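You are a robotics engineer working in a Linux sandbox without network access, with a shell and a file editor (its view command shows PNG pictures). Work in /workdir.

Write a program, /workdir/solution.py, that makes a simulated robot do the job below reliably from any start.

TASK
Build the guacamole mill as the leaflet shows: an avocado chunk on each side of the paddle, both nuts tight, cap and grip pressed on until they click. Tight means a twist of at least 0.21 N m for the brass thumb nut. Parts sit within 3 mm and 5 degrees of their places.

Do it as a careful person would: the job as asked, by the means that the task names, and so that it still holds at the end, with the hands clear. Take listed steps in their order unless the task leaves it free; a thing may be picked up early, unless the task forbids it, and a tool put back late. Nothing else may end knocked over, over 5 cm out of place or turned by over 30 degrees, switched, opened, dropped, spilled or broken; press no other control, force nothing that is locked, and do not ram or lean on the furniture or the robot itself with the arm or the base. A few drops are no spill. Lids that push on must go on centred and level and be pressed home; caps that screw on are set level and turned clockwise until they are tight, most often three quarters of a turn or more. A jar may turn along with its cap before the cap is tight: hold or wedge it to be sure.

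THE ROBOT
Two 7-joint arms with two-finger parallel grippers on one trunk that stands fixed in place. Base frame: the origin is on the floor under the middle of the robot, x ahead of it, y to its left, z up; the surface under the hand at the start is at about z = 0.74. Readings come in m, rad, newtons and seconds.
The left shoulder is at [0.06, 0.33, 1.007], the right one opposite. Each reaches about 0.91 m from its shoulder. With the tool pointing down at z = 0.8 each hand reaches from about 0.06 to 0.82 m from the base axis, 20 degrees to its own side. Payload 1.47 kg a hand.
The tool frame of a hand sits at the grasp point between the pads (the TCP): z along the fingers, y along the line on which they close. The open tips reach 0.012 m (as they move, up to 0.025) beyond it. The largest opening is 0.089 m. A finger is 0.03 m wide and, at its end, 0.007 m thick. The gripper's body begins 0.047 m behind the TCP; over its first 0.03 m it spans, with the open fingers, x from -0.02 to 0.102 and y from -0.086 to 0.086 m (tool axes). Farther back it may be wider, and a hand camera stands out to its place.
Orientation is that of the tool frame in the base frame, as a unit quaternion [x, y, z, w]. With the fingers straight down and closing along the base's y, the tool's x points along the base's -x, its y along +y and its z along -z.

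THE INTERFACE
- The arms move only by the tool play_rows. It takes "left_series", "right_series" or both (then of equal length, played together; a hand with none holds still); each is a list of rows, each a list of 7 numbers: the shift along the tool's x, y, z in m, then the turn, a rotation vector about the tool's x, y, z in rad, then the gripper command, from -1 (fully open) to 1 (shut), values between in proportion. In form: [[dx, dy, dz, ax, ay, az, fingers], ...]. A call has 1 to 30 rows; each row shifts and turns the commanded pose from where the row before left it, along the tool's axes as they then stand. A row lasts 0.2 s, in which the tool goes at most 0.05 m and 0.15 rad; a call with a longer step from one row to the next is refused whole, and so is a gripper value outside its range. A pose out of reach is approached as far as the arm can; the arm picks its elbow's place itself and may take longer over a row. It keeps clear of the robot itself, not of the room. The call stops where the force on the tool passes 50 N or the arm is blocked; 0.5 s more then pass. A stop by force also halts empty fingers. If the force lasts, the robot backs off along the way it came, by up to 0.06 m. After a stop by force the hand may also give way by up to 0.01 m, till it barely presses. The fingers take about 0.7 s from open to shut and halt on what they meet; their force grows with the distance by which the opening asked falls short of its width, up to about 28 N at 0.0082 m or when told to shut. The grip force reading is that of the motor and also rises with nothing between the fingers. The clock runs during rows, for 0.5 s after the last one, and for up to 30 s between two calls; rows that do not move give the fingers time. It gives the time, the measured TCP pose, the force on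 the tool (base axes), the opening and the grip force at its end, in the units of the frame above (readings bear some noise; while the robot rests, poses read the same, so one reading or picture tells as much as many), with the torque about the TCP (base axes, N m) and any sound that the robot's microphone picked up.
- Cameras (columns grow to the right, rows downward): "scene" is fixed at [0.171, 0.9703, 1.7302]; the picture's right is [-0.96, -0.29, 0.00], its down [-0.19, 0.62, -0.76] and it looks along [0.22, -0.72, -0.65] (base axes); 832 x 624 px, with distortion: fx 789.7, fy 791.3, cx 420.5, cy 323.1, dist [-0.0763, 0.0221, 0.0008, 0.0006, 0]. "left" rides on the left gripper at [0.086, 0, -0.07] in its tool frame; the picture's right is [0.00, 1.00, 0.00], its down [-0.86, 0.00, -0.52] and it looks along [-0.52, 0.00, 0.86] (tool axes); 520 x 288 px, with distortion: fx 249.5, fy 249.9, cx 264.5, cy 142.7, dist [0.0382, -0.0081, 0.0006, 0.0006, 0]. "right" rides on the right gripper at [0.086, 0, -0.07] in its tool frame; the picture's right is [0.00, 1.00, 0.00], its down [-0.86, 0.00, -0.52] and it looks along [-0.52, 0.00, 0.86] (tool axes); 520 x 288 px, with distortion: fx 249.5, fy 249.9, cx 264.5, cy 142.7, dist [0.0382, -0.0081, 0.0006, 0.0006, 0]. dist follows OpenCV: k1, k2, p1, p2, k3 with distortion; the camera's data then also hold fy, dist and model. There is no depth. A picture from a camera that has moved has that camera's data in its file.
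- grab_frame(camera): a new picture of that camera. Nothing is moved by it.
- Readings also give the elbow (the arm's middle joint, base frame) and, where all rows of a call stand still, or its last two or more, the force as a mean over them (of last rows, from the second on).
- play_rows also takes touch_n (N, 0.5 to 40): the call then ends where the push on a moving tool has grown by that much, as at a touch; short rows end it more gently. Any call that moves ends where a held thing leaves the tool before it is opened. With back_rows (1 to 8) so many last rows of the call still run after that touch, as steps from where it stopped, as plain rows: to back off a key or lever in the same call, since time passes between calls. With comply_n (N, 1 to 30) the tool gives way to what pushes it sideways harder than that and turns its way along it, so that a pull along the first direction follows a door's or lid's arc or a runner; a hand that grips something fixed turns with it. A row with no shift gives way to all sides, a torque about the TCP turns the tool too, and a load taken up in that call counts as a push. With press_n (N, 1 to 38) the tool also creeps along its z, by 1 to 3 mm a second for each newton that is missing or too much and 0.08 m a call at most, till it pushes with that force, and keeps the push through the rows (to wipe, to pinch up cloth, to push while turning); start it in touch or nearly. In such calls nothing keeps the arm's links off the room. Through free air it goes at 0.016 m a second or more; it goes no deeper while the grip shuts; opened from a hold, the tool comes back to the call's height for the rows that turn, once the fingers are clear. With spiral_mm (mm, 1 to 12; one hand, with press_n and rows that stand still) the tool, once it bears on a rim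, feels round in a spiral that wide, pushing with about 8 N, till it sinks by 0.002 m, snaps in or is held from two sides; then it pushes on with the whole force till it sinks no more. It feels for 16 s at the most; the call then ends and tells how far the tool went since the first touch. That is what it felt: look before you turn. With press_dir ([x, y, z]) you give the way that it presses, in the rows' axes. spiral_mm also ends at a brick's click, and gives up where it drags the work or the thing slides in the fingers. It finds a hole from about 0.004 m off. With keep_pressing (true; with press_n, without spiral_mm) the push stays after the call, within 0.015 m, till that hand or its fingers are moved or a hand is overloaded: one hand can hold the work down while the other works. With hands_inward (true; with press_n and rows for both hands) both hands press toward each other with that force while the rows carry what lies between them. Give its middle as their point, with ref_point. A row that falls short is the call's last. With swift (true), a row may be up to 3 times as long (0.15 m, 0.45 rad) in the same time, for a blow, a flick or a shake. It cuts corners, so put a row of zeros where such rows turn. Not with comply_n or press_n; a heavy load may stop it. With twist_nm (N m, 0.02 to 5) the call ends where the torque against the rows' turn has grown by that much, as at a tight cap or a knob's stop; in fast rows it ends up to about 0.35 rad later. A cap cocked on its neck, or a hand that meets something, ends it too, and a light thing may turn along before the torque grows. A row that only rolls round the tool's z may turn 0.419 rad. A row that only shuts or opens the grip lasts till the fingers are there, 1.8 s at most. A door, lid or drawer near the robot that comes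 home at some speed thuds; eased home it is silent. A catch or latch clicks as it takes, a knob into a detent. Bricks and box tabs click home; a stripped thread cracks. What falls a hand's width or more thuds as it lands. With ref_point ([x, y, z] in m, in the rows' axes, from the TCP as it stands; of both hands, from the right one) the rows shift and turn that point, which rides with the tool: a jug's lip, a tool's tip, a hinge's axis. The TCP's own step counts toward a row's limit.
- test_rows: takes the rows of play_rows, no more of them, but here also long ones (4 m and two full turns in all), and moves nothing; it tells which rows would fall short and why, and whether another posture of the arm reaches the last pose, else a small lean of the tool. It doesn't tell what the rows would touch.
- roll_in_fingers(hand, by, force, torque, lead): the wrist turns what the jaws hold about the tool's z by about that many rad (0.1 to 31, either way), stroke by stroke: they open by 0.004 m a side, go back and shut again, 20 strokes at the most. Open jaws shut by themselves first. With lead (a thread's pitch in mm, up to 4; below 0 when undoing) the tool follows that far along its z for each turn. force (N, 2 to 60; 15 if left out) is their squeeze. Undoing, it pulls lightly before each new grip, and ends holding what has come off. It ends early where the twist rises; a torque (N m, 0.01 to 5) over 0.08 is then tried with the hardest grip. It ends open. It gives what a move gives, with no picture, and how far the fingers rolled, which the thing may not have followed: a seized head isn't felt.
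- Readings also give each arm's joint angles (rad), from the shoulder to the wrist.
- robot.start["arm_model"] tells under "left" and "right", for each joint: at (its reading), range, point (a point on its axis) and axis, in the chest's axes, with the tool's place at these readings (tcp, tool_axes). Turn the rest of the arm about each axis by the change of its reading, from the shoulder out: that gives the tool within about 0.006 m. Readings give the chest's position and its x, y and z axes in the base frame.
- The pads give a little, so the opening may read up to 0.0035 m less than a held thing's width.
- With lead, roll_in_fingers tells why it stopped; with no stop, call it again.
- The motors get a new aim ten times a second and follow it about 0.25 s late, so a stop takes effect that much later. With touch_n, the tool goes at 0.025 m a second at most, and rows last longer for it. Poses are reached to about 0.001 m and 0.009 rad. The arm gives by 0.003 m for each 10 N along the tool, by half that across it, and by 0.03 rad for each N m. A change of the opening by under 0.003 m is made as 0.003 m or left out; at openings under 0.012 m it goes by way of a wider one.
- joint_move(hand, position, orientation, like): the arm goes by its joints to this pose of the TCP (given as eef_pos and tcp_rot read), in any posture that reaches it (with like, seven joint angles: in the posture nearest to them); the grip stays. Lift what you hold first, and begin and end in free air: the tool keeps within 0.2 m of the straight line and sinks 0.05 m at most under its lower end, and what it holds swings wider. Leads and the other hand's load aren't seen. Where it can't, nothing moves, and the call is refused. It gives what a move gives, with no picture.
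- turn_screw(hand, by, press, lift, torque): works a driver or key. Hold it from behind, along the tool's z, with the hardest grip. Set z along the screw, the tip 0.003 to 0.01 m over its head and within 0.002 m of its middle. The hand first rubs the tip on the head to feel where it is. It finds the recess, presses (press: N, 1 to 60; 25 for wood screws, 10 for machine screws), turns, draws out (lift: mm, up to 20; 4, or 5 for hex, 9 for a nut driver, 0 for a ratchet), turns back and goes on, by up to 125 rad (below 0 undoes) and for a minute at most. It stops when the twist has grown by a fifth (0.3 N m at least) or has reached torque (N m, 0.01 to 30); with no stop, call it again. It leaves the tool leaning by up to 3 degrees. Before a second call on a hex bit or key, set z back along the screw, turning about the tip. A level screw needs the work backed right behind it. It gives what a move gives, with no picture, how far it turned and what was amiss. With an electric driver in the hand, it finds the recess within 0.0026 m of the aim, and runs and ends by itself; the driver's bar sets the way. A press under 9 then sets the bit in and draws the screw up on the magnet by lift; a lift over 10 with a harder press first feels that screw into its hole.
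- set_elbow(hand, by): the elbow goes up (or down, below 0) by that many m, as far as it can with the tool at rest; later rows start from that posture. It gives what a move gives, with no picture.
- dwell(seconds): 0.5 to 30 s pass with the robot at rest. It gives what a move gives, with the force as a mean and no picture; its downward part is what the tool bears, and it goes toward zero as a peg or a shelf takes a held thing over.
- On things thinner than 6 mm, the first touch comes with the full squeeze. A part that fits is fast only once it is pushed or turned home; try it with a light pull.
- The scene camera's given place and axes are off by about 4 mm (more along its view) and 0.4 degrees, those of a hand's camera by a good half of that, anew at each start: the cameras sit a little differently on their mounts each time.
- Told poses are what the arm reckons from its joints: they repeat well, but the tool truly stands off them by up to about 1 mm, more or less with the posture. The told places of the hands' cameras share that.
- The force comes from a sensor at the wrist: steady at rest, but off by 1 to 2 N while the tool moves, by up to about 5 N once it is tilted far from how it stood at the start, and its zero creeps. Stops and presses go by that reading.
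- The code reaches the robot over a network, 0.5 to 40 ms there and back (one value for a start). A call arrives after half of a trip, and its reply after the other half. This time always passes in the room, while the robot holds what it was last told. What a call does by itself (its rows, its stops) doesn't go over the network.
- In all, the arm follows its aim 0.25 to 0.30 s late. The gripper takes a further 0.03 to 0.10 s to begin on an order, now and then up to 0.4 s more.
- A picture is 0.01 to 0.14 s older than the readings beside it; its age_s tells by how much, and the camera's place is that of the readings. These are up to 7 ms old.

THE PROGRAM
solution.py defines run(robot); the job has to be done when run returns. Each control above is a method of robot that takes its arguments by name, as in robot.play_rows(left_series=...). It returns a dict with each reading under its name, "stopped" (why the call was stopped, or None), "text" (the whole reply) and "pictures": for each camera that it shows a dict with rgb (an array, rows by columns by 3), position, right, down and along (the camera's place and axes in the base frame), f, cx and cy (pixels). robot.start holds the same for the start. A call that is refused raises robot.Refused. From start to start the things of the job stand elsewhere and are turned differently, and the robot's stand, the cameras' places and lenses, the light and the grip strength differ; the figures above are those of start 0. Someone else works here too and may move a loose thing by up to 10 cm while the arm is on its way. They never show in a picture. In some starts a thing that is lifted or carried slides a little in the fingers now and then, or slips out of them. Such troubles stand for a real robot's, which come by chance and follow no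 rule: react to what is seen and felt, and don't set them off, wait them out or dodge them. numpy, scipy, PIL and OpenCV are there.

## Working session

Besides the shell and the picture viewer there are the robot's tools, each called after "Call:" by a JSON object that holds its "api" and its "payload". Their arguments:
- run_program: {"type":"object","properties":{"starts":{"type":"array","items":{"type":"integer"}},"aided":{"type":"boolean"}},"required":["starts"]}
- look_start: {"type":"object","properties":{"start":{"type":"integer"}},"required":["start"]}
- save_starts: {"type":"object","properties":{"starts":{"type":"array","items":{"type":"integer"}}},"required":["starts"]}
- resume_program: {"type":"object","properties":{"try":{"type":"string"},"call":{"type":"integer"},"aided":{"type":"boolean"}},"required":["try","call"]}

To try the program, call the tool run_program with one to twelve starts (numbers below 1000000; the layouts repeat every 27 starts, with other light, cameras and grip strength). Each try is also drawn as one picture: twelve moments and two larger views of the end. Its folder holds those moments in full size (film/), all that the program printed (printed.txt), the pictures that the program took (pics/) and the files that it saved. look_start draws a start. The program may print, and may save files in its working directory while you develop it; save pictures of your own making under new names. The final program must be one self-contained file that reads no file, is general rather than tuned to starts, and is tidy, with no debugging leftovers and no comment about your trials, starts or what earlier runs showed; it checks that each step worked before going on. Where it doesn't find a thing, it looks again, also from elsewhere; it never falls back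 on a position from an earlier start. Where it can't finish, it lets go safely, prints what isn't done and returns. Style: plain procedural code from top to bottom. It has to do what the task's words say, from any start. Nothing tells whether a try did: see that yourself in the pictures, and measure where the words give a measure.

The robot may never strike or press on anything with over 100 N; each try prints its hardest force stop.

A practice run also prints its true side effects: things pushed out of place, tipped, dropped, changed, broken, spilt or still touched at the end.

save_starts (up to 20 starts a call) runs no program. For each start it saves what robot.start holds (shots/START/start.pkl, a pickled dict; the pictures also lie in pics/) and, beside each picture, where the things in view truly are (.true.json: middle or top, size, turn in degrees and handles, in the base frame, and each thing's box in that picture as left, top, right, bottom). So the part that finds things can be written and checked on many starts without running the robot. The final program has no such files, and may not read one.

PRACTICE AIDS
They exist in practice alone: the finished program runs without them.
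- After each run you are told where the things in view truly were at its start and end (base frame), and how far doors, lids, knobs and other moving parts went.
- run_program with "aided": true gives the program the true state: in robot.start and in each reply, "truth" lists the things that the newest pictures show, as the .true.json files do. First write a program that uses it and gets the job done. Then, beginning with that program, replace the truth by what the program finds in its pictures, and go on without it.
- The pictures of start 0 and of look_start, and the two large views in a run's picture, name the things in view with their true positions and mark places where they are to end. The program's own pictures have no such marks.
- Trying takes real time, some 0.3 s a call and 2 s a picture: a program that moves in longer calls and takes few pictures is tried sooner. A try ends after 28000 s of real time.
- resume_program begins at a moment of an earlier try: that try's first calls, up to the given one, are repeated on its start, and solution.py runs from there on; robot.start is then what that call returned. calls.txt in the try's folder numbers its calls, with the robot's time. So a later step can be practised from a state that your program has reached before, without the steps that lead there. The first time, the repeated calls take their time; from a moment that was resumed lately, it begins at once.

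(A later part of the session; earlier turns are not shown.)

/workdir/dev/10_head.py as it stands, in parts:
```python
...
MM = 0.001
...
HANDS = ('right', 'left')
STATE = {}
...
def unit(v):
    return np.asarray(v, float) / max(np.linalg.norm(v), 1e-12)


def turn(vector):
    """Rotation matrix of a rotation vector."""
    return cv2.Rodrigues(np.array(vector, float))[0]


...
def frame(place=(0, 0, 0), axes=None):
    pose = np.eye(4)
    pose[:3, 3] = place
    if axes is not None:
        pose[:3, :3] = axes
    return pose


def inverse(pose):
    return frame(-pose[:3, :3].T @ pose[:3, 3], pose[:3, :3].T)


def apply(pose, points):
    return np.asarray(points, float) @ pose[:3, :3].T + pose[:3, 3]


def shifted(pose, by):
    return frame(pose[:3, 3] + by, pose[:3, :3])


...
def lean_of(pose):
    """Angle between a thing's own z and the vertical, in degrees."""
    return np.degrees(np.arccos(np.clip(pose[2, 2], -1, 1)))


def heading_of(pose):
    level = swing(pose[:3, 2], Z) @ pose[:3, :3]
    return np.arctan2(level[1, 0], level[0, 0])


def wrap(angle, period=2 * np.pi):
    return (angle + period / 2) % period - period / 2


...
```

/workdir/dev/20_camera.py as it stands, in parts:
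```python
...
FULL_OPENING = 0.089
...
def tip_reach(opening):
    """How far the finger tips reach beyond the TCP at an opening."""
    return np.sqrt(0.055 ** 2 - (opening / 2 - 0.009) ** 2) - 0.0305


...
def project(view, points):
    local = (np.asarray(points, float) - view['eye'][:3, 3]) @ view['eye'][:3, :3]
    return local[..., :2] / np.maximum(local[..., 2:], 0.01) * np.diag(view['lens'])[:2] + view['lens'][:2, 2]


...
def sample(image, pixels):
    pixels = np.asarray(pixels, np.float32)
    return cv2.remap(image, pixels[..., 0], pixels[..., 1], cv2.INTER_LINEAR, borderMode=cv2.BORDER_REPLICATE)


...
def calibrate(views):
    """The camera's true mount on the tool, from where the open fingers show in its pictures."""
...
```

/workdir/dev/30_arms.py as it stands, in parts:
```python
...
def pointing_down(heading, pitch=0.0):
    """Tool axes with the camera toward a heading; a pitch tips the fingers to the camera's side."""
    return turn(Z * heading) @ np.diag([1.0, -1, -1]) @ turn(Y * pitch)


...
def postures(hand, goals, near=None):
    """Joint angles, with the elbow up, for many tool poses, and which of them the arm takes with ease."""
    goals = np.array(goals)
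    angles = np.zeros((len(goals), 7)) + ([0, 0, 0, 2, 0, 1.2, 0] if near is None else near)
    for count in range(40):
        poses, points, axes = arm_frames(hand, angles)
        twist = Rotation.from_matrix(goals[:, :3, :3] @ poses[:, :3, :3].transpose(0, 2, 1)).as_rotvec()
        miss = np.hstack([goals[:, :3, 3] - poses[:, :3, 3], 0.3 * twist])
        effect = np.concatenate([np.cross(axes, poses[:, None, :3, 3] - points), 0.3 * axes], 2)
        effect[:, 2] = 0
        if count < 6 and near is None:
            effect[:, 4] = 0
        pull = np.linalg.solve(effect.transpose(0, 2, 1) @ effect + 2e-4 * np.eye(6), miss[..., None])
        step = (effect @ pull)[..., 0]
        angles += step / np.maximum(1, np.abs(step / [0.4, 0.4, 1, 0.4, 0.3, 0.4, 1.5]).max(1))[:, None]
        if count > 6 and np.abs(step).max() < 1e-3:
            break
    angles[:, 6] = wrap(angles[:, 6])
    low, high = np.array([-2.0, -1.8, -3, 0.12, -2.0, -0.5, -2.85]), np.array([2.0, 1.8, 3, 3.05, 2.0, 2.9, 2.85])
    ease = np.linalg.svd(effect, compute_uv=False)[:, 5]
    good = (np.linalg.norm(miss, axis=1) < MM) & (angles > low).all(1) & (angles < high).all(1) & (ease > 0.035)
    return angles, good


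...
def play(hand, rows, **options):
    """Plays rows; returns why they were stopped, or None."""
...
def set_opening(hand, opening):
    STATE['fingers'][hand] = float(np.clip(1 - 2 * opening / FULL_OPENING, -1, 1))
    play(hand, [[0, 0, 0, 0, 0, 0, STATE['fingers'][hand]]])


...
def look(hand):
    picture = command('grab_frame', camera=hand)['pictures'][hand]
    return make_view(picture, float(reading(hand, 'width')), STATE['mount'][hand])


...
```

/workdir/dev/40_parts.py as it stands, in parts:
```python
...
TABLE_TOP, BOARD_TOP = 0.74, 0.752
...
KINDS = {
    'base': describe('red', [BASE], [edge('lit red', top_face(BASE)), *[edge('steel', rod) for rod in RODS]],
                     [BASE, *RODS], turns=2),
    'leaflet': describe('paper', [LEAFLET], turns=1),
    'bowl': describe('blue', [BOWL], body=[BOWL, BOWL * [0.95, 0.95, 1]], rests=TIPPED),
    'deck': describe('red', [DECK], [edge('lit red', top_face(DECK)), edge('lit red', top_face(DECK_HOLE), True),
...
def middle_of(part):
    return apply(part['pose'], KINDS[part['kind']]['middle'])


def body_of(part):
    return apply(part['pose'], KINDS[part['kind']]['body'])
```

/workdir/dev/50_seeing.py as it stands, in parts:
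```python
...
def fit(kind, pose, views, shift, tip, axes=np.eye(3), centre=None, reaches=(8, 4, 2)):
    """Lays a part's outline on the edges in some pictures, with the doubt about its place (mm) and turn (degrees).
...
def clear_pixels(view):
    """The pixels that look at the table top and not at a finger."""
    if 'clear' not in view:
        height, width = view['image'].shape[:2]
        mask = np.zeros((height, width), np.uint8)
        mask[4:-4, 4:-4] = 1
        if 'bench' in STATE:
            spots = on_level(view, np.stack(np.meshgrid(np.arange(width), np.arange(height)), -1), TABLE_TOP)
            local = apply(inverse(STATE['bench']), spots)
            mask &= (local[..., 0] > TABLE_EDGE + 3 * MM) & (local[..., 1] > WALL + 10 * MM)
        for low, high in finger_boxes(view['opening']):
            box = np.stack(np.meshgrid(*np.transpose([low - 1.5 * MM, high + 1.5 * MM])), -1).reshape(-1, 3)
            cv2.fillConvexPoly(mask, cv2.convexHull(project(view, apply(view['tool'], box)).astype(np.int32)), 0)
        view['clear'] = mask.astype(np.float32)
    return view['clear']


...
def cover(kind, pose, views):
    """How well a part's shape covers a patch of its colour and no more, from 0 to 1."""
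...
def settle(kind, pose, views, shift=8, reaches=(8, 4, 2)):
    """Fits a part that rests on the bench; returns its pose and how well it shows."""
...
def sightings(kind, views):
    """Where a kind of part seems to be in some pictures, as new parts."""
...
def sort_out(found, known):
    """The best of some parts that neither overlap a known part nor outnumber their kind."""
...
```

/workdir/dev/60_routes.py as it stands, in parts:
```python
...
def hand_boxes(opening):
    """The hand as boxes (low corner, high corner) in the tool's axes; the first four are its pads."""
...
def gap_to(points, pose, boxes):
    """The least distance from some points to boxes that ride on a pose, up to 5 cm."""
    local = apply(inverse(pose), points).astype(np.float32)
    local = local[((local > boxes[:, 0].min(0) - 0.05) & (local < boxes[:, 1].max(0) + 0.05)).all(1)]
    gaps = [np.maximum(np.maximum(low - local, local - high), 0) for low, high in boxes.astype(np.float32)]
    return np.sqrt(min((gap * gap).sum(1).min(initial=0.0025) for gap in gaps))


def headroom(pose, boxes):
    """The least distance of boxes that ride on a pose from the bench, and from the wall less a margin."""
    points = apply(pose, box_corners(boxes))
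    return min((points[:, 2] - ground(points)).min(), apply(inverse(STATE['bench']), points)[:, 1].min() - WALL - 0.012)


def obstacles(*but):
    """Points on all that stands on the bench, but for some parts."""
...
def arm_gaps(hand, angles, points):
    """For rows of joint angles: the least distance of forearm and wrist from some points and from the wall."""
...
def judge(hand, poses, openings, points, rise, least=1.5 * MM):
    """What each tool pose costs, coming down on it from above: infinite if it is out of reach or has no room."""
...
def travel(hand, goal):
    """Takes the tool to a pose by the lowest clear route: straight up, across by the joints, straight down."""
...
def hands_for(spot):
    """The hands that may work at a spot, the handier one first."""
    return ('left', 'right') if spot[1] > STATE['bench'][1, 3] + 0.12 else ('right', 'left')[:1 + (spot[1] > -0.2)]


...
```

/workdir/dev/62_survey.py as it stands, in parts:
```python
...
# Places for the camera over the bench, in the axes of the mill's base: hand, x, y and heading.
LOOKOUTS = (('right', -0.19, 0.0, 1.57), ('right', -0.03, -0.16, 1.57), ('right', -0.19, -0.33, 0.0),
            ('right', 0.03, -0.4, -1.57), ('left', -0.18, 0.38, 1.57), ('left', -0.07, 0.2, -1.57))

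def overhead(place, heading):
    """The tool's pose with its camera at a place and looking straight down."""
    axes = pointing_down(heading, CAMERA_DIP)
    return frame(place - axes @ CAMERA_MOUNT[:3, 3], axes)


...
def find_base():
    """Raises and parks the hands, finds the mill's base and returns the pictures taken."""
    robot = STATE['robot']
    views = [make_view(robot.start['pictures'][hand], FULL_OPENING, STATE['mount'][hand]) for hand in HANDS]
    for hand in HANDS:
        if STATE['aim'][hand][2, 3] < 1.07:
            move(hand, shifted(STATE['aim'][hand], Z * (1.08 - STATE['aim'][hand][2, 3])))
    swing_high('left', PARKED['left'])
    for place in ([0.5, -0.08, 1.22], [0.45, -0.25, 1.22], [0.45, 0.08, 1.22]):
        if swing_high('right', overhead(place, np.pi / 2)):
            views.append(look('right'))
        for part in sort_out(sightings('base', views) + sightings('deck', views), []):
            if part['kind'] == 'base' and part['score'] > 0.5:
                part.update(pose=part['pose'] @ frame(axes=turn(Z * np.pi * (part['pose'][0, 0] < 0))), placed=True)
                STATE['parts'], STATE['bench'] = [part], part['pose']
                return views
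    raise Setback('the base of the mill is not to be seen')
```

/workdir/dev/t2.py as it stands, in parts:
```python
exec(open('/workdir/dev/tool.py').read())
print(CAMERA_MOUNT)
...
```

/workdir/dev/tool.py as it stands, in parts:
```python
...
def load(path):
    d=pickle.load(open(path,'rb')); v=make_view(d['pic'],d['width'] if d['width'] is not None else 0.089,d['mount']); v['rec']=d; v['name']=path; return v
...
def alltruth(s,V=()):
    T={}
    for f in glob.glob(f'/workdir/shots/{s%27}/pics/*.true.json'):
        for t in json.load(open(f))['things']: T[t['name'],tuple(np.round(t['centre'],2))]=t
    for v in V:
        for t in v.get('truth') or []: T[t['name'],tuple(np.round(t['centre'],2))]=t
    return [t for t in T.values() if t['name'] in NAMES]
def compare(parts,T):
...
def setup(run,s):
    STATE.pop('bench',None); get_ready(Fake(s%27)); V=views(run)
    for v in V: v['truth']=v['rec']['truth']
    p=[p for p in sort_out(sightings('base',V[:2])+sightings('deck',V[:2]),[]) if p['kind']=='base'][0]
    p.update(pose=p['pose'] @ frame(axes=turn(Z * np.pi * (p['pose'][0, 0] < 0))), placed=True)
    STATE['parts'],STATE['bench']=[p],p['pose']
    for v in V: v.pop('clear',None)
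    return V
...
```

```bash
cd /workdir; python3 - <<'E'
p='dev/50_seeing.py'; s=open(p).read()
s=s.replace('''    """The pixels that look at the table top and not at a finger."""''','''    """The pixels that look at the table top and not at a finger, the mill or the leaflet."""''')
s=s.replace('''        view['clear'] = mask.astype''','''        for part in STATE['parts']:
            if part['placed']:
                for solid in KINDS[part['kind']]['solids'] if part['kind'] == 'base' else [KINDS[part['kind']]['body']]:
                    cv2.fillConvexPoly(mask, cv2.convexHull(np.int32(project(view, apply(part['pose'], solid)))), 0)
        view['clear'] = mask.astype''')
open(p,'w').write(s)
p='dev/62_survey.py'; s=open(p).read()
a=s.index("LOOKOUTS"); b=s.index("def overhead")
s=s[:a]+'''LOOKOUTS = (('right', -0.13, -0.05, 1.57), ('right', -0.02, -0.2, 1.57), ('right', -0.13, -0.3, -1.57),
            ('right', 0.03, -0.36, -1.57), ('left', -0.13, 0.36, 1.57), ('left', -0.07, 0.2, -1.57))
SURE = 0.45


'''+s[b:]
s=s.replace('''                STATE['parts'], STATE['bench'] = [part], part['pose']
                return views
''','''                STATE['parts'], STATE['bench'] = [part], part['pose']
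                return views[2:]
''')
s+='''

def find_leaflet(views):
    """Finds the leaflet behind the mill, so that the hands keep clear of it."""
    def pose_of(x, y, heading):
        return STATE['bench'] @ frame([x, y, TABLE_TOP - BOARD_TOP], turn(Z * heading))

    best = np.array([0.17, 0.0, 0.0])
    for scale in (4, 2, 2, 1):
        for step in np.diag([0.007, 0.012, 0.03]) * scale:
            best = max((best + k * step for k in range(-2, 3)), key=lambda at: cover('leaflet', pose_of(*at), views))
    pose = fit('leaflet', pose_of(*best), views, (8, 8, 0.1), (0.1, 0.1, 3))[0]
    STATE['parts'].append({'kind': 'leaflet', 'pose': pose, 'score': 1.0, 'placed': True})


def loose(kind=None):
    held = STATE['held'] and STATE['held']['part']
    return [part for part in STATE['parts'] if not part['placed'] and part is not held and kind in (None, part['kind'])]


def placed(kind):
    return [part for part in STATE['parts'] if part['placed'] and part['kind'] == kind]


def notice(views, afresh=None):
    """Brings the loose parts up to date with new pictures; looks anew for those in doubt, and for one kind."""
    for view in views:
        view.pop('clear', None)
    parts = loose()
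    for part in parts:
        points = body_of(part)[::5]
        seen = [view for view in views if sample(clear_pixels(view), project(view, points)[None]).mean() > 0.6
                and unit(view['eye'][:3, 3] - points[0])[2] > 0.5]
        if seen:
            pose, part['score'] = settle(part['kind'], part['pose'], seen, 3, (5, 3, 2))
            part['pose'] = pose if part['score'] > SURE else part['pose']
    others = [part for part in STATE['parts'] if not any(part is one for one in parts)]
    for kind, traits in KINDS.items():
        known = sum(part['kind'] == kind and part['score'] > SURE for part in STATE['parts'])
        if known < traits['count'] or kind == afresh:
            parts += sightings(kind, views)
    STATE['parts'] = others + sort_out(parts, others)


def survey(views=(), shift=(0, 0)):
    """Looks over the whole bench from above."""
    views = list(views)
    for hand, x, y, heading in LOOKOUTS:
        goal = overhead(apply(STATE['bench'], [x + shift[0], y + shift[1], 0.39]), heading)
        if postures(hand, [goal])[1][0]:
            travel(hand, goal)
            set_opening(hand, FULL_OPENING)
            views.append({**look(hand), 'hand': hand})
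    if not placed('leaflet'):
        for hand in HANDS:
            own = [view for view in views if view.get('hand', 'right') == hand]
            STATE['mount'][hand] = calibrate(own) if own else STATE['mount'][hand]
            for view in own:
                view['eye'] = view['tool'] @ STATE['mount'][hand]
        find_leaflet(views)
    notice(views)
'''
open(p,'w').write(s)
p='dev/30_arms.py'; s=open(p).read()
s=s.replace('''    STATE['fingers'][hand] = float(np.clip(1 - 2 * opening / FULL_OPENING, -1, 1))
    play(hand, [[0, 0, 0, 0, 0, 0, STATE['fingers'][hand]]])
''','''    fingers = float(np.clip(1 - 2 * opening / FULL_OPENING, -1, 1))
    if fingers != STATE['fingers'][hand]:
        STATE['fingers'][hand] = fingers
        play(hand, [[0, 0, 0, 0, 0, 0, fingers]])
''')
open(p,'w').write(s)
E
cat > dev/64_grips.py <<'E'


# ---------------------------------------------------------------- choosing a grip

def pinch(point, width, bite, pitch=0, aside=0, spin=0, roll=0, cost=0.0):
    """A way to hold a part: the pads close on a point of it, so far within their tips and aside (mm, degrees)."""
    axes = turn(Z * np.radians(spin)) @ turn(X * np.radians(roll)) @ pointing_down(0, np.radians(pitch))
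    place = np.multiply(point, MM) - axes @ [aside * MM, 0, tip_reach(width * MM) - bite * MM]
    return {'pose': frame(place, axes), 'width': width * MM, 'cost': cost}


def slanted(height, width, pitches, bites, cost):
    """Pinches across a turned part at a slant, in which a corner of the pads reaches so far past its axis."""
    return [pinch((0, 0, height), width, bite * abs(np.sin(np.radians(pitch))), pitch,
                  np.sign(pitch) * (15 - bite * np.cos(np.radians(pitch))), cost=cost + 3 / bite)
            for pitch in pitches for bite in bites]


def spacer_grips(length):
    return [pinch((0, 0, length), 20, 18), *slanted(length - 16, 20, (-45, 45), (7.5,), 0.5),
            *slanted(length - 16, 20, (-60, -30, 30, 60), (7.5,), 1.0)]


def rim_grips(radius, height):
    return [pinch((0, side * radius, height), 3, 19, roll=-7 * side) for side in (-1, 1)]


GRIPS = {
    'long spacer': spacer_grips(75),
    'short spacer': spacer_grips(60),
    'bowl': rim_grips(61.5, 56),
    'deck': [pinch((63, 0, 12), 18, 15, spin=spin) for spin in (-90, 90)],
    'hopper': rim_grips(62.7, 66),
    'sieve': [pinch((0, 0, 19), 22, 13)],
    'paddle': [pinch((0, 0, 106), 10, 30, spin=spin) for spin in range(0, 180, 15)],
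    'chunk': [pinch((-3, 0, 14), 42, bite, pitch, aside, spin, cost=3 / bite + abs(aside) / 20 + abs(pitch) / 40)
              for bite in (4, 8) for pitch in (-24, -12, 0, 12, 24) for aside in (-7, 0, 7) for spin in (0, 180)],
    'bridge': [pinch((0, 0, 14), 30, 12, spin=90)],
    'nut': [pinch((0, 0, 14), 29, 11)],
    'crank': [pinch((0, -24, 12), 24, 11, spin=spin) for spin in (-90, 90)],
    'cap': [pinch((0, 0, 18), 19, 14)],
    'grip': [pinch((0, 0, 35), 26, 22), *slanted(18, 26, (-45, 45), (10,), 0.3), *slanted(18, 26, (-60, 60), (10,), 0.9)],
}


def symmetries(kind, flips=False):
    """The turns that leave a kind of part looking the same."""
    traits = KINDS[kind]
    turns = [frame(axes=turn(Z * 2 * np.pi * k / traits['turns'])) for k in range(traits['turns'])]
    over = frame(Z * traits['height'], turn(X * np.pi))
    return turns + [over @ one for one in turns if flips and traits['flips']]


def best_seat(hand, kind, grip, seats, points):
    """For a part held in a grip: the cost, the part's pose and the tool's pose at the handiest of some seats."""
    best = (np.inf, None, None)
    for seat in sorted(seats, key=lambda seat: seat['cost']):
        if seat['cost'] < best[0]:
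            poses = [seat['pose'] @ one @ grip['pose'] for one in symmetries(kind)]
            costs = judge(hand, poses, [grip['width'] + 0.008, grip['width']], points, seat['rise']) + seat['cost']
            if costs.min() < best[0]:
                best = (costs.min(), seat, poses[costs.argmin()])
    return best


def plan_pick(part, grips, seats):
    """The handiest way to take a part to one of some seats, or None."""
    kind, plans = part['kind'], []
    points, others = obstacles(), obstacles(part)
    stands = [part['pose'] @ one for one in symmetries(kind, flips=True)]
    for rank, hand in enumerate(hands_for(middle_of(part))):
        for grip in sorted(grips, key=lambda grip: grip['cost']):
            least = min([plan['cost'] for plan in plans], default=np.inf) - grip['cost'] - rank
            options = [stand for stand in stands if (stand @ grip['pose'])[2, 2] < -0.45]
            for spare in (0.022, 0.011) if options and least > 0 else ():
                costs = judge(hand, [stand @ grip['pose'] for stand in options],
                              [grip['width'] + spare, grip['width']], points, HOVER)
                if costs.min() < least:
                    cost = costs.min() + best_seat(hand, kind, grip, seats, others)[0]
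                    if cost < least:
                        least = cost
                        plans.append({'cost': cost + grip['cost'] + rank, 'hand': hand, 'grip': grip,
                                      'stand': options[costs.argmin()], 'opening': grip['width'] + spare})
    return min(plans, key=lambda plan: plan['cost'], default=None)
E
cat > dev/66_seats.py <<'E'


# ---------------------------------------------------------------- the places in the mill

# For each kind, in the leaflet's order: what it sits on, where (mm), and how far above that it first meets it (mm).
RODS_AT = [(0, -92), (0, 92)]
PLACES = {
    'long spacer': ('base', RODS_AT, 18, 181),
    'bowl': ('base', [(0, 0)], 18, 6),
    'deck': ('base', [(0, 0)], 93, 106),
    'hopper': ('deck', [(0, 0)], 0, 12),
    'sieve': ('hopper', [(0, 0)], 3, 12),
    'paddle': ('sieve', [(0, 0)], 3, 16),
    'chunk': ('paddle', [(28, 0), (-28, 0)], 0, 0),
    'short spacer': ('deck', RODS_AT, 12, 94),
    'bridge': ('base', [(0, 0)], 165, 62),
    'nut': ('base', RODS_AT, 179, 20),
    'crank': ('paddle', [(0, 0)], 106, 22),
    'cap': ('crank', [(0, 0)], 12, 10),
    'grip': ('crank', [(0, -64)], 12, 20),
}
HOVER = 0.06


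def places(kind):
    """The poses of a kind of part in the finished mill, going by the part that bears it."""
    under, spots, z, _ = PLACES[kind]
    bearer = placed(under)[0]['pose']
    heading = heading_of(bearer if KINDS[under]['turns'] < 3 else placed('base')[0]['pose'])
    axes = turn(Z * (heading if under == 'crank' else wrap(heading, np.pi)))
    return [frame(bearer[:3, 3] + axes @ [x * MM, y * MM, z * MM], axes @ turn(Z * np.pi * (x < 0))) for x, y in spots]


def free_seats(kind):
    """Where a part may be let go: at a free place, or, on a rod, some way above it."""
    entry = PLACES[kind][3] * MM
    seats = []
    for index, pose in enumerate(places(kind)):
        if not any(part.get('place') == index for part in placed(kind)):
            for short in (0, 0.02, 0.04, 0.06) if 'spacer' in kind else (0,):
                seats.append({'place': index, 'pose': shifted(pose, Z * short), 'short': short,
                              'rise': max(entry - short + 0.012, HOVER), 'cost': 10 * short})
    return seats
E
cat > /tmp/t.py <<'E'
exec(open('/workdir/dev/tool.py').read())
import time
for s in (27,31,45):
    V=setup(f'011_start{s}',s); t=time.time(); find_leaflet(V); print('leaflet',apply(inverse(STATE['bench']),STATE['parts'][-1]['pose'][:3,3]),np.degrees(heading_of(STATE['parts'][-1]['pose'])),time.time()-t)
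    notice(V); print(compare(STATE['parts'],alltruth(s,V)))
    for kind in PLACES:
        for n in range(KINDS[kind]['count']):
            t=time.time()
            if not loose(kind):
                STATE['parts'].append({'kind':kind,'pose':places(kind)[n],'placed':True,'score':1,'place':n}); continue
            part=loose(kind)[0]; seats=free_seats(kind); plan=plan_pick(part,GRIPS[kind],seats)
            if plan:
                g=plan['stand']@plan['grip']['pose']; c,seat,T=best_seat(plan['hand'],kind,plan['grip'],seats,obstacles(part))
                d=lambda g:'hd %4.0f tilt %2.0f'%(np.degrees(np.arctan2(g[1,0],g[0,0])),180-lean_of(g))
                print('  %-13s %s cost %.1f grip#%d pick %s open %.0f | seat %s short %.2f c %.1f  %.1fs'%(kind,plan['hand'],plan['cost'],[x is plan['grip'] for x in GRIPS[kind]].index(True),d(g),plan['opening']*1000,d(T),seat['short'],c,time.time()-t))
            else: print('  %-13s NO PLAN'%kind,middle_of(part),lean_of(part['pose']),time.time()-t); seat=seats[0]
            part.update(pose=places(kind)[seat['place']],placed=True,place=seat['place'])
E
python3 /tmp/t.py
```

```text
leaflet [ 0.1688  0.0752 -0.012 ] -0.6953585437190488 0.1543562412261963
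 ?leaflet(1.00,[ 0.878 -0.074  0.871],L0) ?grip(0.88,[ 0.432 -0.201  0.765],L90) nut(0.63 e[0 0 3] L90/50) short spacer(0.51 e[ 3  2 21] L0/90) MISSING bowl
  long spacer   right cost 1.9 grip#0 pick hd   -5 tilt  0 open 42 | seat hd   30 tilt  0 short 0.06 c 1.5  3.4s
  long spacer   right cost 2.9 grip#3 pick hd    1 tilt 30 open 42 | seat hd  -75 tilt 60 short 0.00 c 0.9  1.0s
  deck          right cost 2.0 grip#0 pick hd   90 tilt  0 open 40 | seat hd   90 tilt  0 short 0.00 c 0.3  0.4s
  hopper        left cost 0.8 grip#0 pick hd  -31 tilt  7 open 25 | seat hd  -90 tilt  7 short 0.00 c 0.1  0.6s
  sieve         right cost 3.8 grip#0 pick hd   44 tilt  0 open 44 | seat hd   15 tilt  0 short 0.00 c 1.1  1.5s
  paddle        right cost 0.5 grip#0 pick hd    0 tilt  0 open 32 | seat hd    0 tilt  0 short 0.00 c 0.0  0.5s
  chunk         NO PLAN [ 0.4498 -0.3513  0.7665] 0.006666270647720322 2.183140516281128
  chunk         NO PLAN [ 0.5196 -0.3511  0.7665] 0.0031814423208403396 1.8606994152069092
  short spacer  right cost 3.2 grip#3 pick hd   -1 tilt 30 open 42 | seat hd  -75 tilt 60 short 0.00 c 0.9  1.3s
  short spacer  right cost 2.8 grip#5 pick hd  -15 tilt 30 open 42 | seat hd   30 tilt 30 short 0.04 c 1.0  3.2s
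  bridge        NO PLAN [ 0.4924 -0.1497  0.7681] 0.0014938443112466962 0.040323734283447266
  nut           right cost 2.9 grip#0 pick hd  -96 tilt  0 open 51 | seat hd   90 tilt  0 short 0.00 c 1.6  1.1s
  nut           NO PLAN [ 0.6368 -0.5905  0.7546] 90.23220014185712 0.0074007511138916016
  crank         right cost 1.0 grip#1 pick hd   90 tilt  0 open 46 | seat hd   90 tilt  0 short 0.00 c 0.4  0.1s
  cap           right cost 2.2 grip#0 pick hd   76 tilt  0 open 41 | seat hd   15 tilt  0 short 0.00 c 1.7  0.8s
  grip          NO PLAN [ 0.4323 -0.2007  0.7646] 90.08567001513711 0.09662699699401855
leaflet [ 0.1815 -0.0531 -0.012 ] -4.358018513273142 0.13724207878112793
 ?leaflet(1.00,[ 0.743 -0.059  0.871],L0) ?grip(0.94,[ 0.259 -0.065  0.765],L89) long spacer(0.65 e[ 1  0 -5] L89/85)
  long spacer   right cost 1.9 grip#0 pick hd   -0 tilt  0 open 42 | seat hd   30 tilt  0 short 0.06 c 1.5  4.2s
  long spacer   NO PLAN [ 0.6094 -0.0859  0.7499] 89.90427101904228 0.6267077922821045
  bowl          right cost 1.0 grip#1 pick hd   49 tilt  7 open 25 | seat hd   75 tilt  7 short 0.00 c 0.1  0.7s
  deck          left cost 1.0 grip#1 pick hd  -90 tilt  0 open 40 | seat hd  -90 tilt  0 short 0.00 c 0.2  0.2s
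  hopper        left cost 0.8 grip#1 pick hd   17 tilt  7 open 25 | seat hd  -45 tilt  7 short 0.00 c 0.1  0.6s
  sieve         left cost 2.8 grip#0 pick hd  -22 tilt  0 open 44 | seat hd  -45 tilt  0 short 0.00 c 1.1  1.6s
  paddle        right cost 0.5 grip#1 pick hd   15 tilt  0 open 32 | seat hd   15 tilt  0 short 0.00 c 0.0  0.5s
  chunk         NO PLAN [ 0.3717 -0.2006  0.7665] 0.0034303972769547577 2.7820584774017334
  chunk         NO PLAN [ 0.3019 -0.2003  0.7665] 0.0034647790321288515 1.889714002609253
  short spacer  right cost 3.4 grip#3 pick hd  -88 tilt 30 open 42 | seat hd  -60 tilt 60 short 0.00 c 0.8  3.9s
  short spacer  right cost 1.0 grip#0 pick hd    1 tilt  0 open 42 | seat hd   90 tilt  0 short 0.00 c 0.6  0.9s
  bridge        NO PLAN [0.345  0.0004 0.7679] 0.011524151685712063 0.038954973220825195
  nut           right cost 2.9 grip#0 pick hd    1 tilt  0 open 51 | seat hd   90 tilt  0 short 0.00 c 1.5  1.0s
  nut           NO PLAN [ 0.2537 -0.279   0.7589] 0.0016574697690754563 0.02692270278930664
  crank         right cost 0.8 grip#1 pick hd   90 tilt  0 open 46 | seat hd   90 tilt  0 short 0.00 c 0.4  0.1s
  cap           right cost 2.2 grip#0 pick hd   60 tilt  0 open 41 | seat hd   90 tilt  0 short 0.00 c 1.7  0.9s
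  grip          right cost 5.0 grip#4 pick hd   62 tilt 30 open 48 | seat hd   90 tilt 60 short 0.00 c 2.3  0.7s
leaflet [ 0.1707  0.1013 -0.012 ] -0.011897858609700116 0.15474700927734375
 ?leaflet(1.00,[0.921 0.004 0.871],L0) crank(0.76 e[-2  1 -9] L0/0) MISSING bowl
  long spacer   NO PLAN [ 0.8056 -0.4148  0.7496] 90.09426028453531 0.3202834129333496
  long spacer   NO PLAN [ 0.8029 -0.447   0.7497] 90.08629456399116 0.31508684158325195
  deck          NO PLAN [0.6716 0.1904 0.7668] 0.06796108890671186 0.2895383834838867
  hopper        left cost 0.8 grip#0 pick hd  -30 tilt  7 open 25 | seat hd  -90 tilt  7 short 0.00 c 0.1  0.6s
  sieve         right cost 3.8 grip#0 pick hd   44 tilt  0 open 44 | seat hd   15 tilt  0 short 0.00 c 1.1  1.4s
  paddle        right cost 0.4 grip#1 pick hd   15 tilt  0 open 32 | seat hd   15 tilt  0 short 0.00 c 0.0  0.4s
  chunk         NO PLAN [ 0.5629 -0.2995  0.7666] 0.004011950407867005 2.4412591457366943
  chunk         NO PLAN [ 0.4928 -0.3002  0.7665] 0.0006705542783331205 1.7384493350982666
  short spacer  right cost 2.6 grip#1 pick hd   89 tilt 45 open 42 | seat hd  -75 tilt 45 short 0.00 c 0.9  4.7s
  short spacer  right cost 3.8 grip#3 pick hd  -85 tilt 30 open 42 | seat hd  135 tilt 60 short 0.00 c 1.0  1.3s
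  bridge        NO PLAN [ 0.5345 -0.0997  0.768 ] 0.017225809385418654 0.04202985763549805
  nut           right cost 2.1 grip#0 pick hd   -9 tilt  0 open 51 | seat hd   90 tilt  0 short 0.00 c 1.7  0.7s
  nut           NO PLAN [ 0.4821 -0.5084  0.7589] 0.002055774365303 0.2095186710357666
  crank         NO PLAN [ 0.4682 -0.0309  0.7581] 0.00306721078852561 0.07831048965454102
  cap           right cost 2.2 grip#0 pick hd  -16 tilt  0 open 41 | seat hd   15 tilt  0 short 0.00 c 1.7  0.7s
  grip          right cost 3.5 grip#2 pick hd  124 tilt 45 open 48 | seat hd   90 tilt 45 short 0.00 c 1.9  0.9s
```

```bash
cd /workdir; cat >> dev/tool.py <<'E'
def why(hand,poses,openings,points,rise):
    poses=np.array(poses); angles,good=postures(hand,poses); above,ga=postures(hand,[shifted(p,Z*rise) for p in poses],angles); ag=arm_gaps(hand,angles,points)
    for i,p in enumerate(poses):
        B=hand_boxes(openings[0]); gs=[min(gap_to(points,shifted(p,Z*h),b[None]) for h in np.linspace(0,rise,3)) for b in B]
        print('   hd %4.0f tilt %2.0f'%(np.degrees(np.arctan2(p[1,0],p[0,0])),180-lean_of(p)),good[i],ga[i],angles[i].round(2),'dq %.2f arm %.3f head %.4f gap %.4f box %d'%(np.abs(above[i]-angles[i]).max(),ag[i],min(headroom(p,hand_boxes(o)) for o in openings),min(gs),np.argmin(gs)))
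E
cat > /tmp/t.py <<'E'
exec(open('/workdir/dev/tool.py').read())
s=31
V=setup(f'011_start{s}',s); find_leaflet(V); notice(V)
for kind,i in (('bridge',0),('nut',1)):
    part=loose(kind)[i]; g=GRIPS[kind][0]; print(kind,middle_of(part))
    why('right',[part['pose']@o@g['pose'] for o in symmetries(kind)][::1+2*(kind=='nut')],[g['width']+.022,g['width']],obstacles(),0.06)
E
python3 /tmp/t.py
```

```text
bridge [0.345  0.0004 0.7679]
   hd   90 tilt  0 True True [ 0.86  0.21  0.    2.37  0.    0.56 -0.71] dq 0.18 arm 0.088 head 0.0109 gap 0.0091 box 2
   hd  -90 tilt  0 True True [0.86 0.21 0.   2.37 0.   0.56 2.43] dq 0.18 arm 0.088 head 0.0109 gap 0.0091 box 3
nut [ 0.2537 -0.279   0.7589]
   hd   -3 tilt  0 False False [ 0.26 -0.59  0.    3.19 -0.    0.54  0.32] dq 0.38 arm 0.089 head 0.0029 gap 0.0050 box 1
   hd   42 tilt  0 False False [ 0.26 -0.59  0.    3.19 -0.    0.54 -0.47] dq 0.38 arm 0.089 head 0.0029 gap 0.0050 box 1
   hd   87 tilt  0 False False [ 0.26 -0.59  0.    3.19 -0.    0.54 -1.25] dq 0.38 arm 0.089 head 0.0029 gap 0.0108 box 1
   hd  132 tilt  0 False False [ 0.26 -0.58  0.    3.19 -0.    0.54 -2.04] dq 0.38 arm 0.089 head 0.0029 gap 0.0050 box 1
   hd  177 tilt  0 False False [ 0.26 -0.58  0.    3.19 -0.    0.54 -2.82] dq 0.38 arm 0.089 head 0.0029 gap 0.0050 box 0
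   hd -138 tilt  0 False False [ 0.26 -0.58  0.    3.19 -0.    0.54  2.67] dq 0.38 arm 0.089 head 0.0029 gap 0.0050 box 0
   hd  -93 tilt  0 False False [ 0.26 -0.58  0.    3.19 -0.    0.54  1.89] dq 0.38 arm 0.089 head 0.0029 gap 0.0108 box 0
   hd  -48 tilt  0 False False [ 0.26 -0.58  0.    3.19 -0.    0.54  1.1 ] dq 0.38 arm 0.089 head 0.0029 gap 0.0050 box 0
```

```bash
cd /workdir; sed -i 's/np.array(\[2.0, 1.8, 3, 3.05, 2.0, 2.9, 2.85\])/np.array([2.0, 1.8, 3, 3.5, 2.0, 2.9, 2.85])/' dev/30_arms.py; cat >> dev/tool.py <<'E'
def build_to(last):
    for kind in PLACES:
        if kind==last: return
        for n in range(KINDS[kind]['count']):
            L=loose(kind)
            if L: STATE['parts']=[p for p in STATE['parts'] if p is not L[0]]
            STATE['parts'].append({'kind':kind,'pose':places(kind)[n],'placed':True,'score':1,'place':n})
E
cat > /tmp/t.py <<'E'
exec(open('/workdir/dev/tool.py').read())
s=31
V=setup(f'011_start{s}',s); find_leaflet(V); notice(V); print(STATE['robot'].start['arm_model']['right']['range'])
P0=list(STATE['parts'])
build_to('bridge'); kind='bridge'; g=GRIPS[kind][0]; seat=free_seats(kind)[0]
why('right',[seat['pose']@o@g['pose'] for o in symmetries(kind)],[g['width']+.008,g['width']],obstacles(),seat['rise'])
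STATE['parts']=P0; build_to('chunk'); kind='chunk'
for seat in free_seats(kind)[:1]:
  for bite,pitch,aside,spin in ((4,0,0,0),(4,12,0,180),(4,12,-7,180),(4,12,7,180),(4,20,-7,180),(4,20,-11,180),(4,-20,11,0),(2,-20,11,0)):
    g=pinch((-3,0,14),42,bite,pitch,aside,spin); print(bite,pitch,aside,spin,end='')
    why('right',[seat['pose']@g['pose']],[g['width']+.008,g['width']],obstacles(),seat['rise'])
E
python3 /tmp/t.py
```

```text
[[-3.05433, 3.05433], [-2.02458, 2.05949], [-3.05433, 3.05433], [-0.05236, 3.15905], [-3.05433, 3.05433], [-1.65806, 3.10669], [-3.05433, 3.05433]]
   hd   90 tilt  0 True True [ 0.68  0.2   0.    1.87 -0.    1.08 -0.89] dq 0.20 arm 0.054 head 0.1671 gap 0.0112 box 10
   hd  -90 tilt  0 True True [ 0.68  0.2   0.    1.86 -0.    1.08  2.25] dq 0.20 arm 0.054 head 0.1671 gap 0.0112 box 10
4 0 0 0   hd    0 tilt  0 True True [ 0.65  0.33  0.    1.87 -0.    0.95  0.65] dq 0.15 arm -0.001 head 0.1091 gap 0.0000 box 4
4 12 0 180   hd -180 tilt 12 True True [ 0.6   0.47  0.    1.63  0.13  1.22 -2.59] dq 0.15 arm 0.017 head 0.1061 gap 0.0000 box 2
4 12 -7 180   hd -180 tilt 12 True True [ 0.61  0.45  0.    1.66  0.13  1.21 -2.59] dq 0.15 arm 0.013 head 0.1075 gap 0.0000 box 4
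4 12 7 180   hd -180 tilt 12 True True [ 0.6   0.49  0.    1.61  0.12  1.23 -2.6 ] dq 0.15 arm 0.022 head 0.1046 gap 0.0000 box 0
4 20 -7 180   hd -180 tilt 20 True True [ 0.57  0.56  0.    1.49  0.19  1.4  -2.63] dq 0.15 arm 0.028 head 0.1066 gap 0.0000 box 4
4 20 -11 180   hd -180 tilt 20 True True [ 0.58  0.55  0.    1.5   0.19  1.39 -2.63] dq 0.15 arm 0.025 head 0.1080 gap 0.0000 box 0
4 -20 11 0   hd    0 tilt 20 True True [0.58 0.55 0.   1.5  0.19 1.39 0.51] dq 0.15 arm 0.025 head 0.1080 gap 0.0000 box 0
2 -20 11 0   hd    0 tilt 20 True True [0.58 0.55 0.   1.5  0.19 1.4  0.51] dq 0.15 arm 0.027 head 0.1099 gap 0.0000 box 0
```

```bash
cd /workdir; sed -i 's/np.array(\[2.0, 1.8, 3, 3.5, 2.0, 2.9, 2.85\])/np.array([2.0, 1.8, 3, 3.1, 2.0, 2.9, 2.85])/' dev/30_arms.py; cat > /tmp/t.py <<'E'
exec(open('/workdir/dev/tool.py').read())
s=31
V=setup(f'011_start{s}',s); find_leaflet(V); notice(V)
build_to('bridge'); kind='bridge'; g=GRIPS[kind][0]; part=loose(kind)[0]
print(plan_pick(part,GRIPS[kind],free_seats(kind)))
why('right',[part['pose']@o@g['pose'] for o in symmetries(kind)],[g['width']+.022,g['width']],obstacles(),0.06)
print(hand_boxes(0.05)*1000)
E
python3 /tmp/t.py
```

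```text
None
   hd   90 tilt  0 True True [ 0.86  0.21  0.    2.37  0.    0.56 -0.71] dq 0.18 arm 0.003 head 0.0109 gap 0.0000 box 4
   hd  -90 tilt  0 True True [0.86 0.21 0.   2.37 0.   0.56 2.43] dq 0.18 arm 0.003 head 0.0109 gap 0.0000 box 5
[[[ -15.       25.       11.1213]
  [  15.       32.5      22.1213]]

 [[ -15.      -32.5      11.1213]
  [  15.      -25.       22.1213]]

 [[ -16.       25.      -22.8787]
  [  16.       38.5      11.1213]]

 [[ -16.      -38.5     -22.8787]
  [  16.      -25.       11.1213]]

 [[ -13.       25.      -32.8787]
  [  13.       49.      -22.8787]]

 [[ -13.      -49.      -32.8787]
  [  13.      -25.      -22.8787]]

 [[ -13.       25.      -43.8787]
  [  13.       63.      -32.8787]]

 [[ -13.      -63.      -43.8787]
  [  13.      -25.      -32.8787]]

 [[  -8.       35.      -85.    ]
  [   8.       71.      -40.8787]]

 [[  -8.      -71.      -85.    ]
  [   8.      -35.      -40.8787]]

 [[ -24.      -53.      -70.    ]
  [  24.       53.      -47.    ]]

 [[ -31.      -53.     -110.    ]
  [  31.       53.      -70.    ]]

 [[ -40.      -55.     -230.    ]
  [  40.       55.     -110.    ]]

 [[ -58.      -18.     -120.    ]
  [ -30.       18.      -77.    ]]

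 [[  73.      -14.     -100.    ]
  [ 111.       14.      -63.    ]]

 [[  55.       -7.     -112.    ]
  [  80.        7.      -85.    ]]

 [[  30.       -7.     -130.    ]
  [  55.        7.     -100.    ]]]
```

```bash
cd /workdir; python3 -c "
import cv2,numpy as np
a=cv2.imread('pics/l2_2.png')[0:130,215:365]; b=cv2.imread('pics/l2_8.png')[130:240,210:390]; c=cv2.imread('pics/l1_5.png')[215:288,0:110]
f=lambda i,k:(255*(cv2.resize(i,None,fx=k,fy=k,interpolation=cv2.INTER_LANCZOS4)/200).clip(0,1)**0.7).astype(np.uint8)
a,b,c=f(a,4),f(b,4),f(c,5); O=np.zeros((520,1880,3),np.uint8); O[:520,:600]=a; O[:440,600:1320]=b; O[:365,1320:1870]=c; cv2.imwrite('m.png',O)"
python3 - <<'E'
import json,glob,numpy as np
import sys
for s in range(27):
    T={}
    for f in glob.glob(f'/workdir/shots/{s}/pics/*.true.json'):
        for t in json.load(open(f))['things']: T[t['name']]=t
    b=T['mill base']['centre']
    o=[(k,np.round(np.subtract(t['centre'],b)[:2],2).tolist(),t['size']) for k,t in T.items() if t['centre'][1]-b[1]>0.45]
    if o: print(s,o)
E
```

```text
(no output)
```

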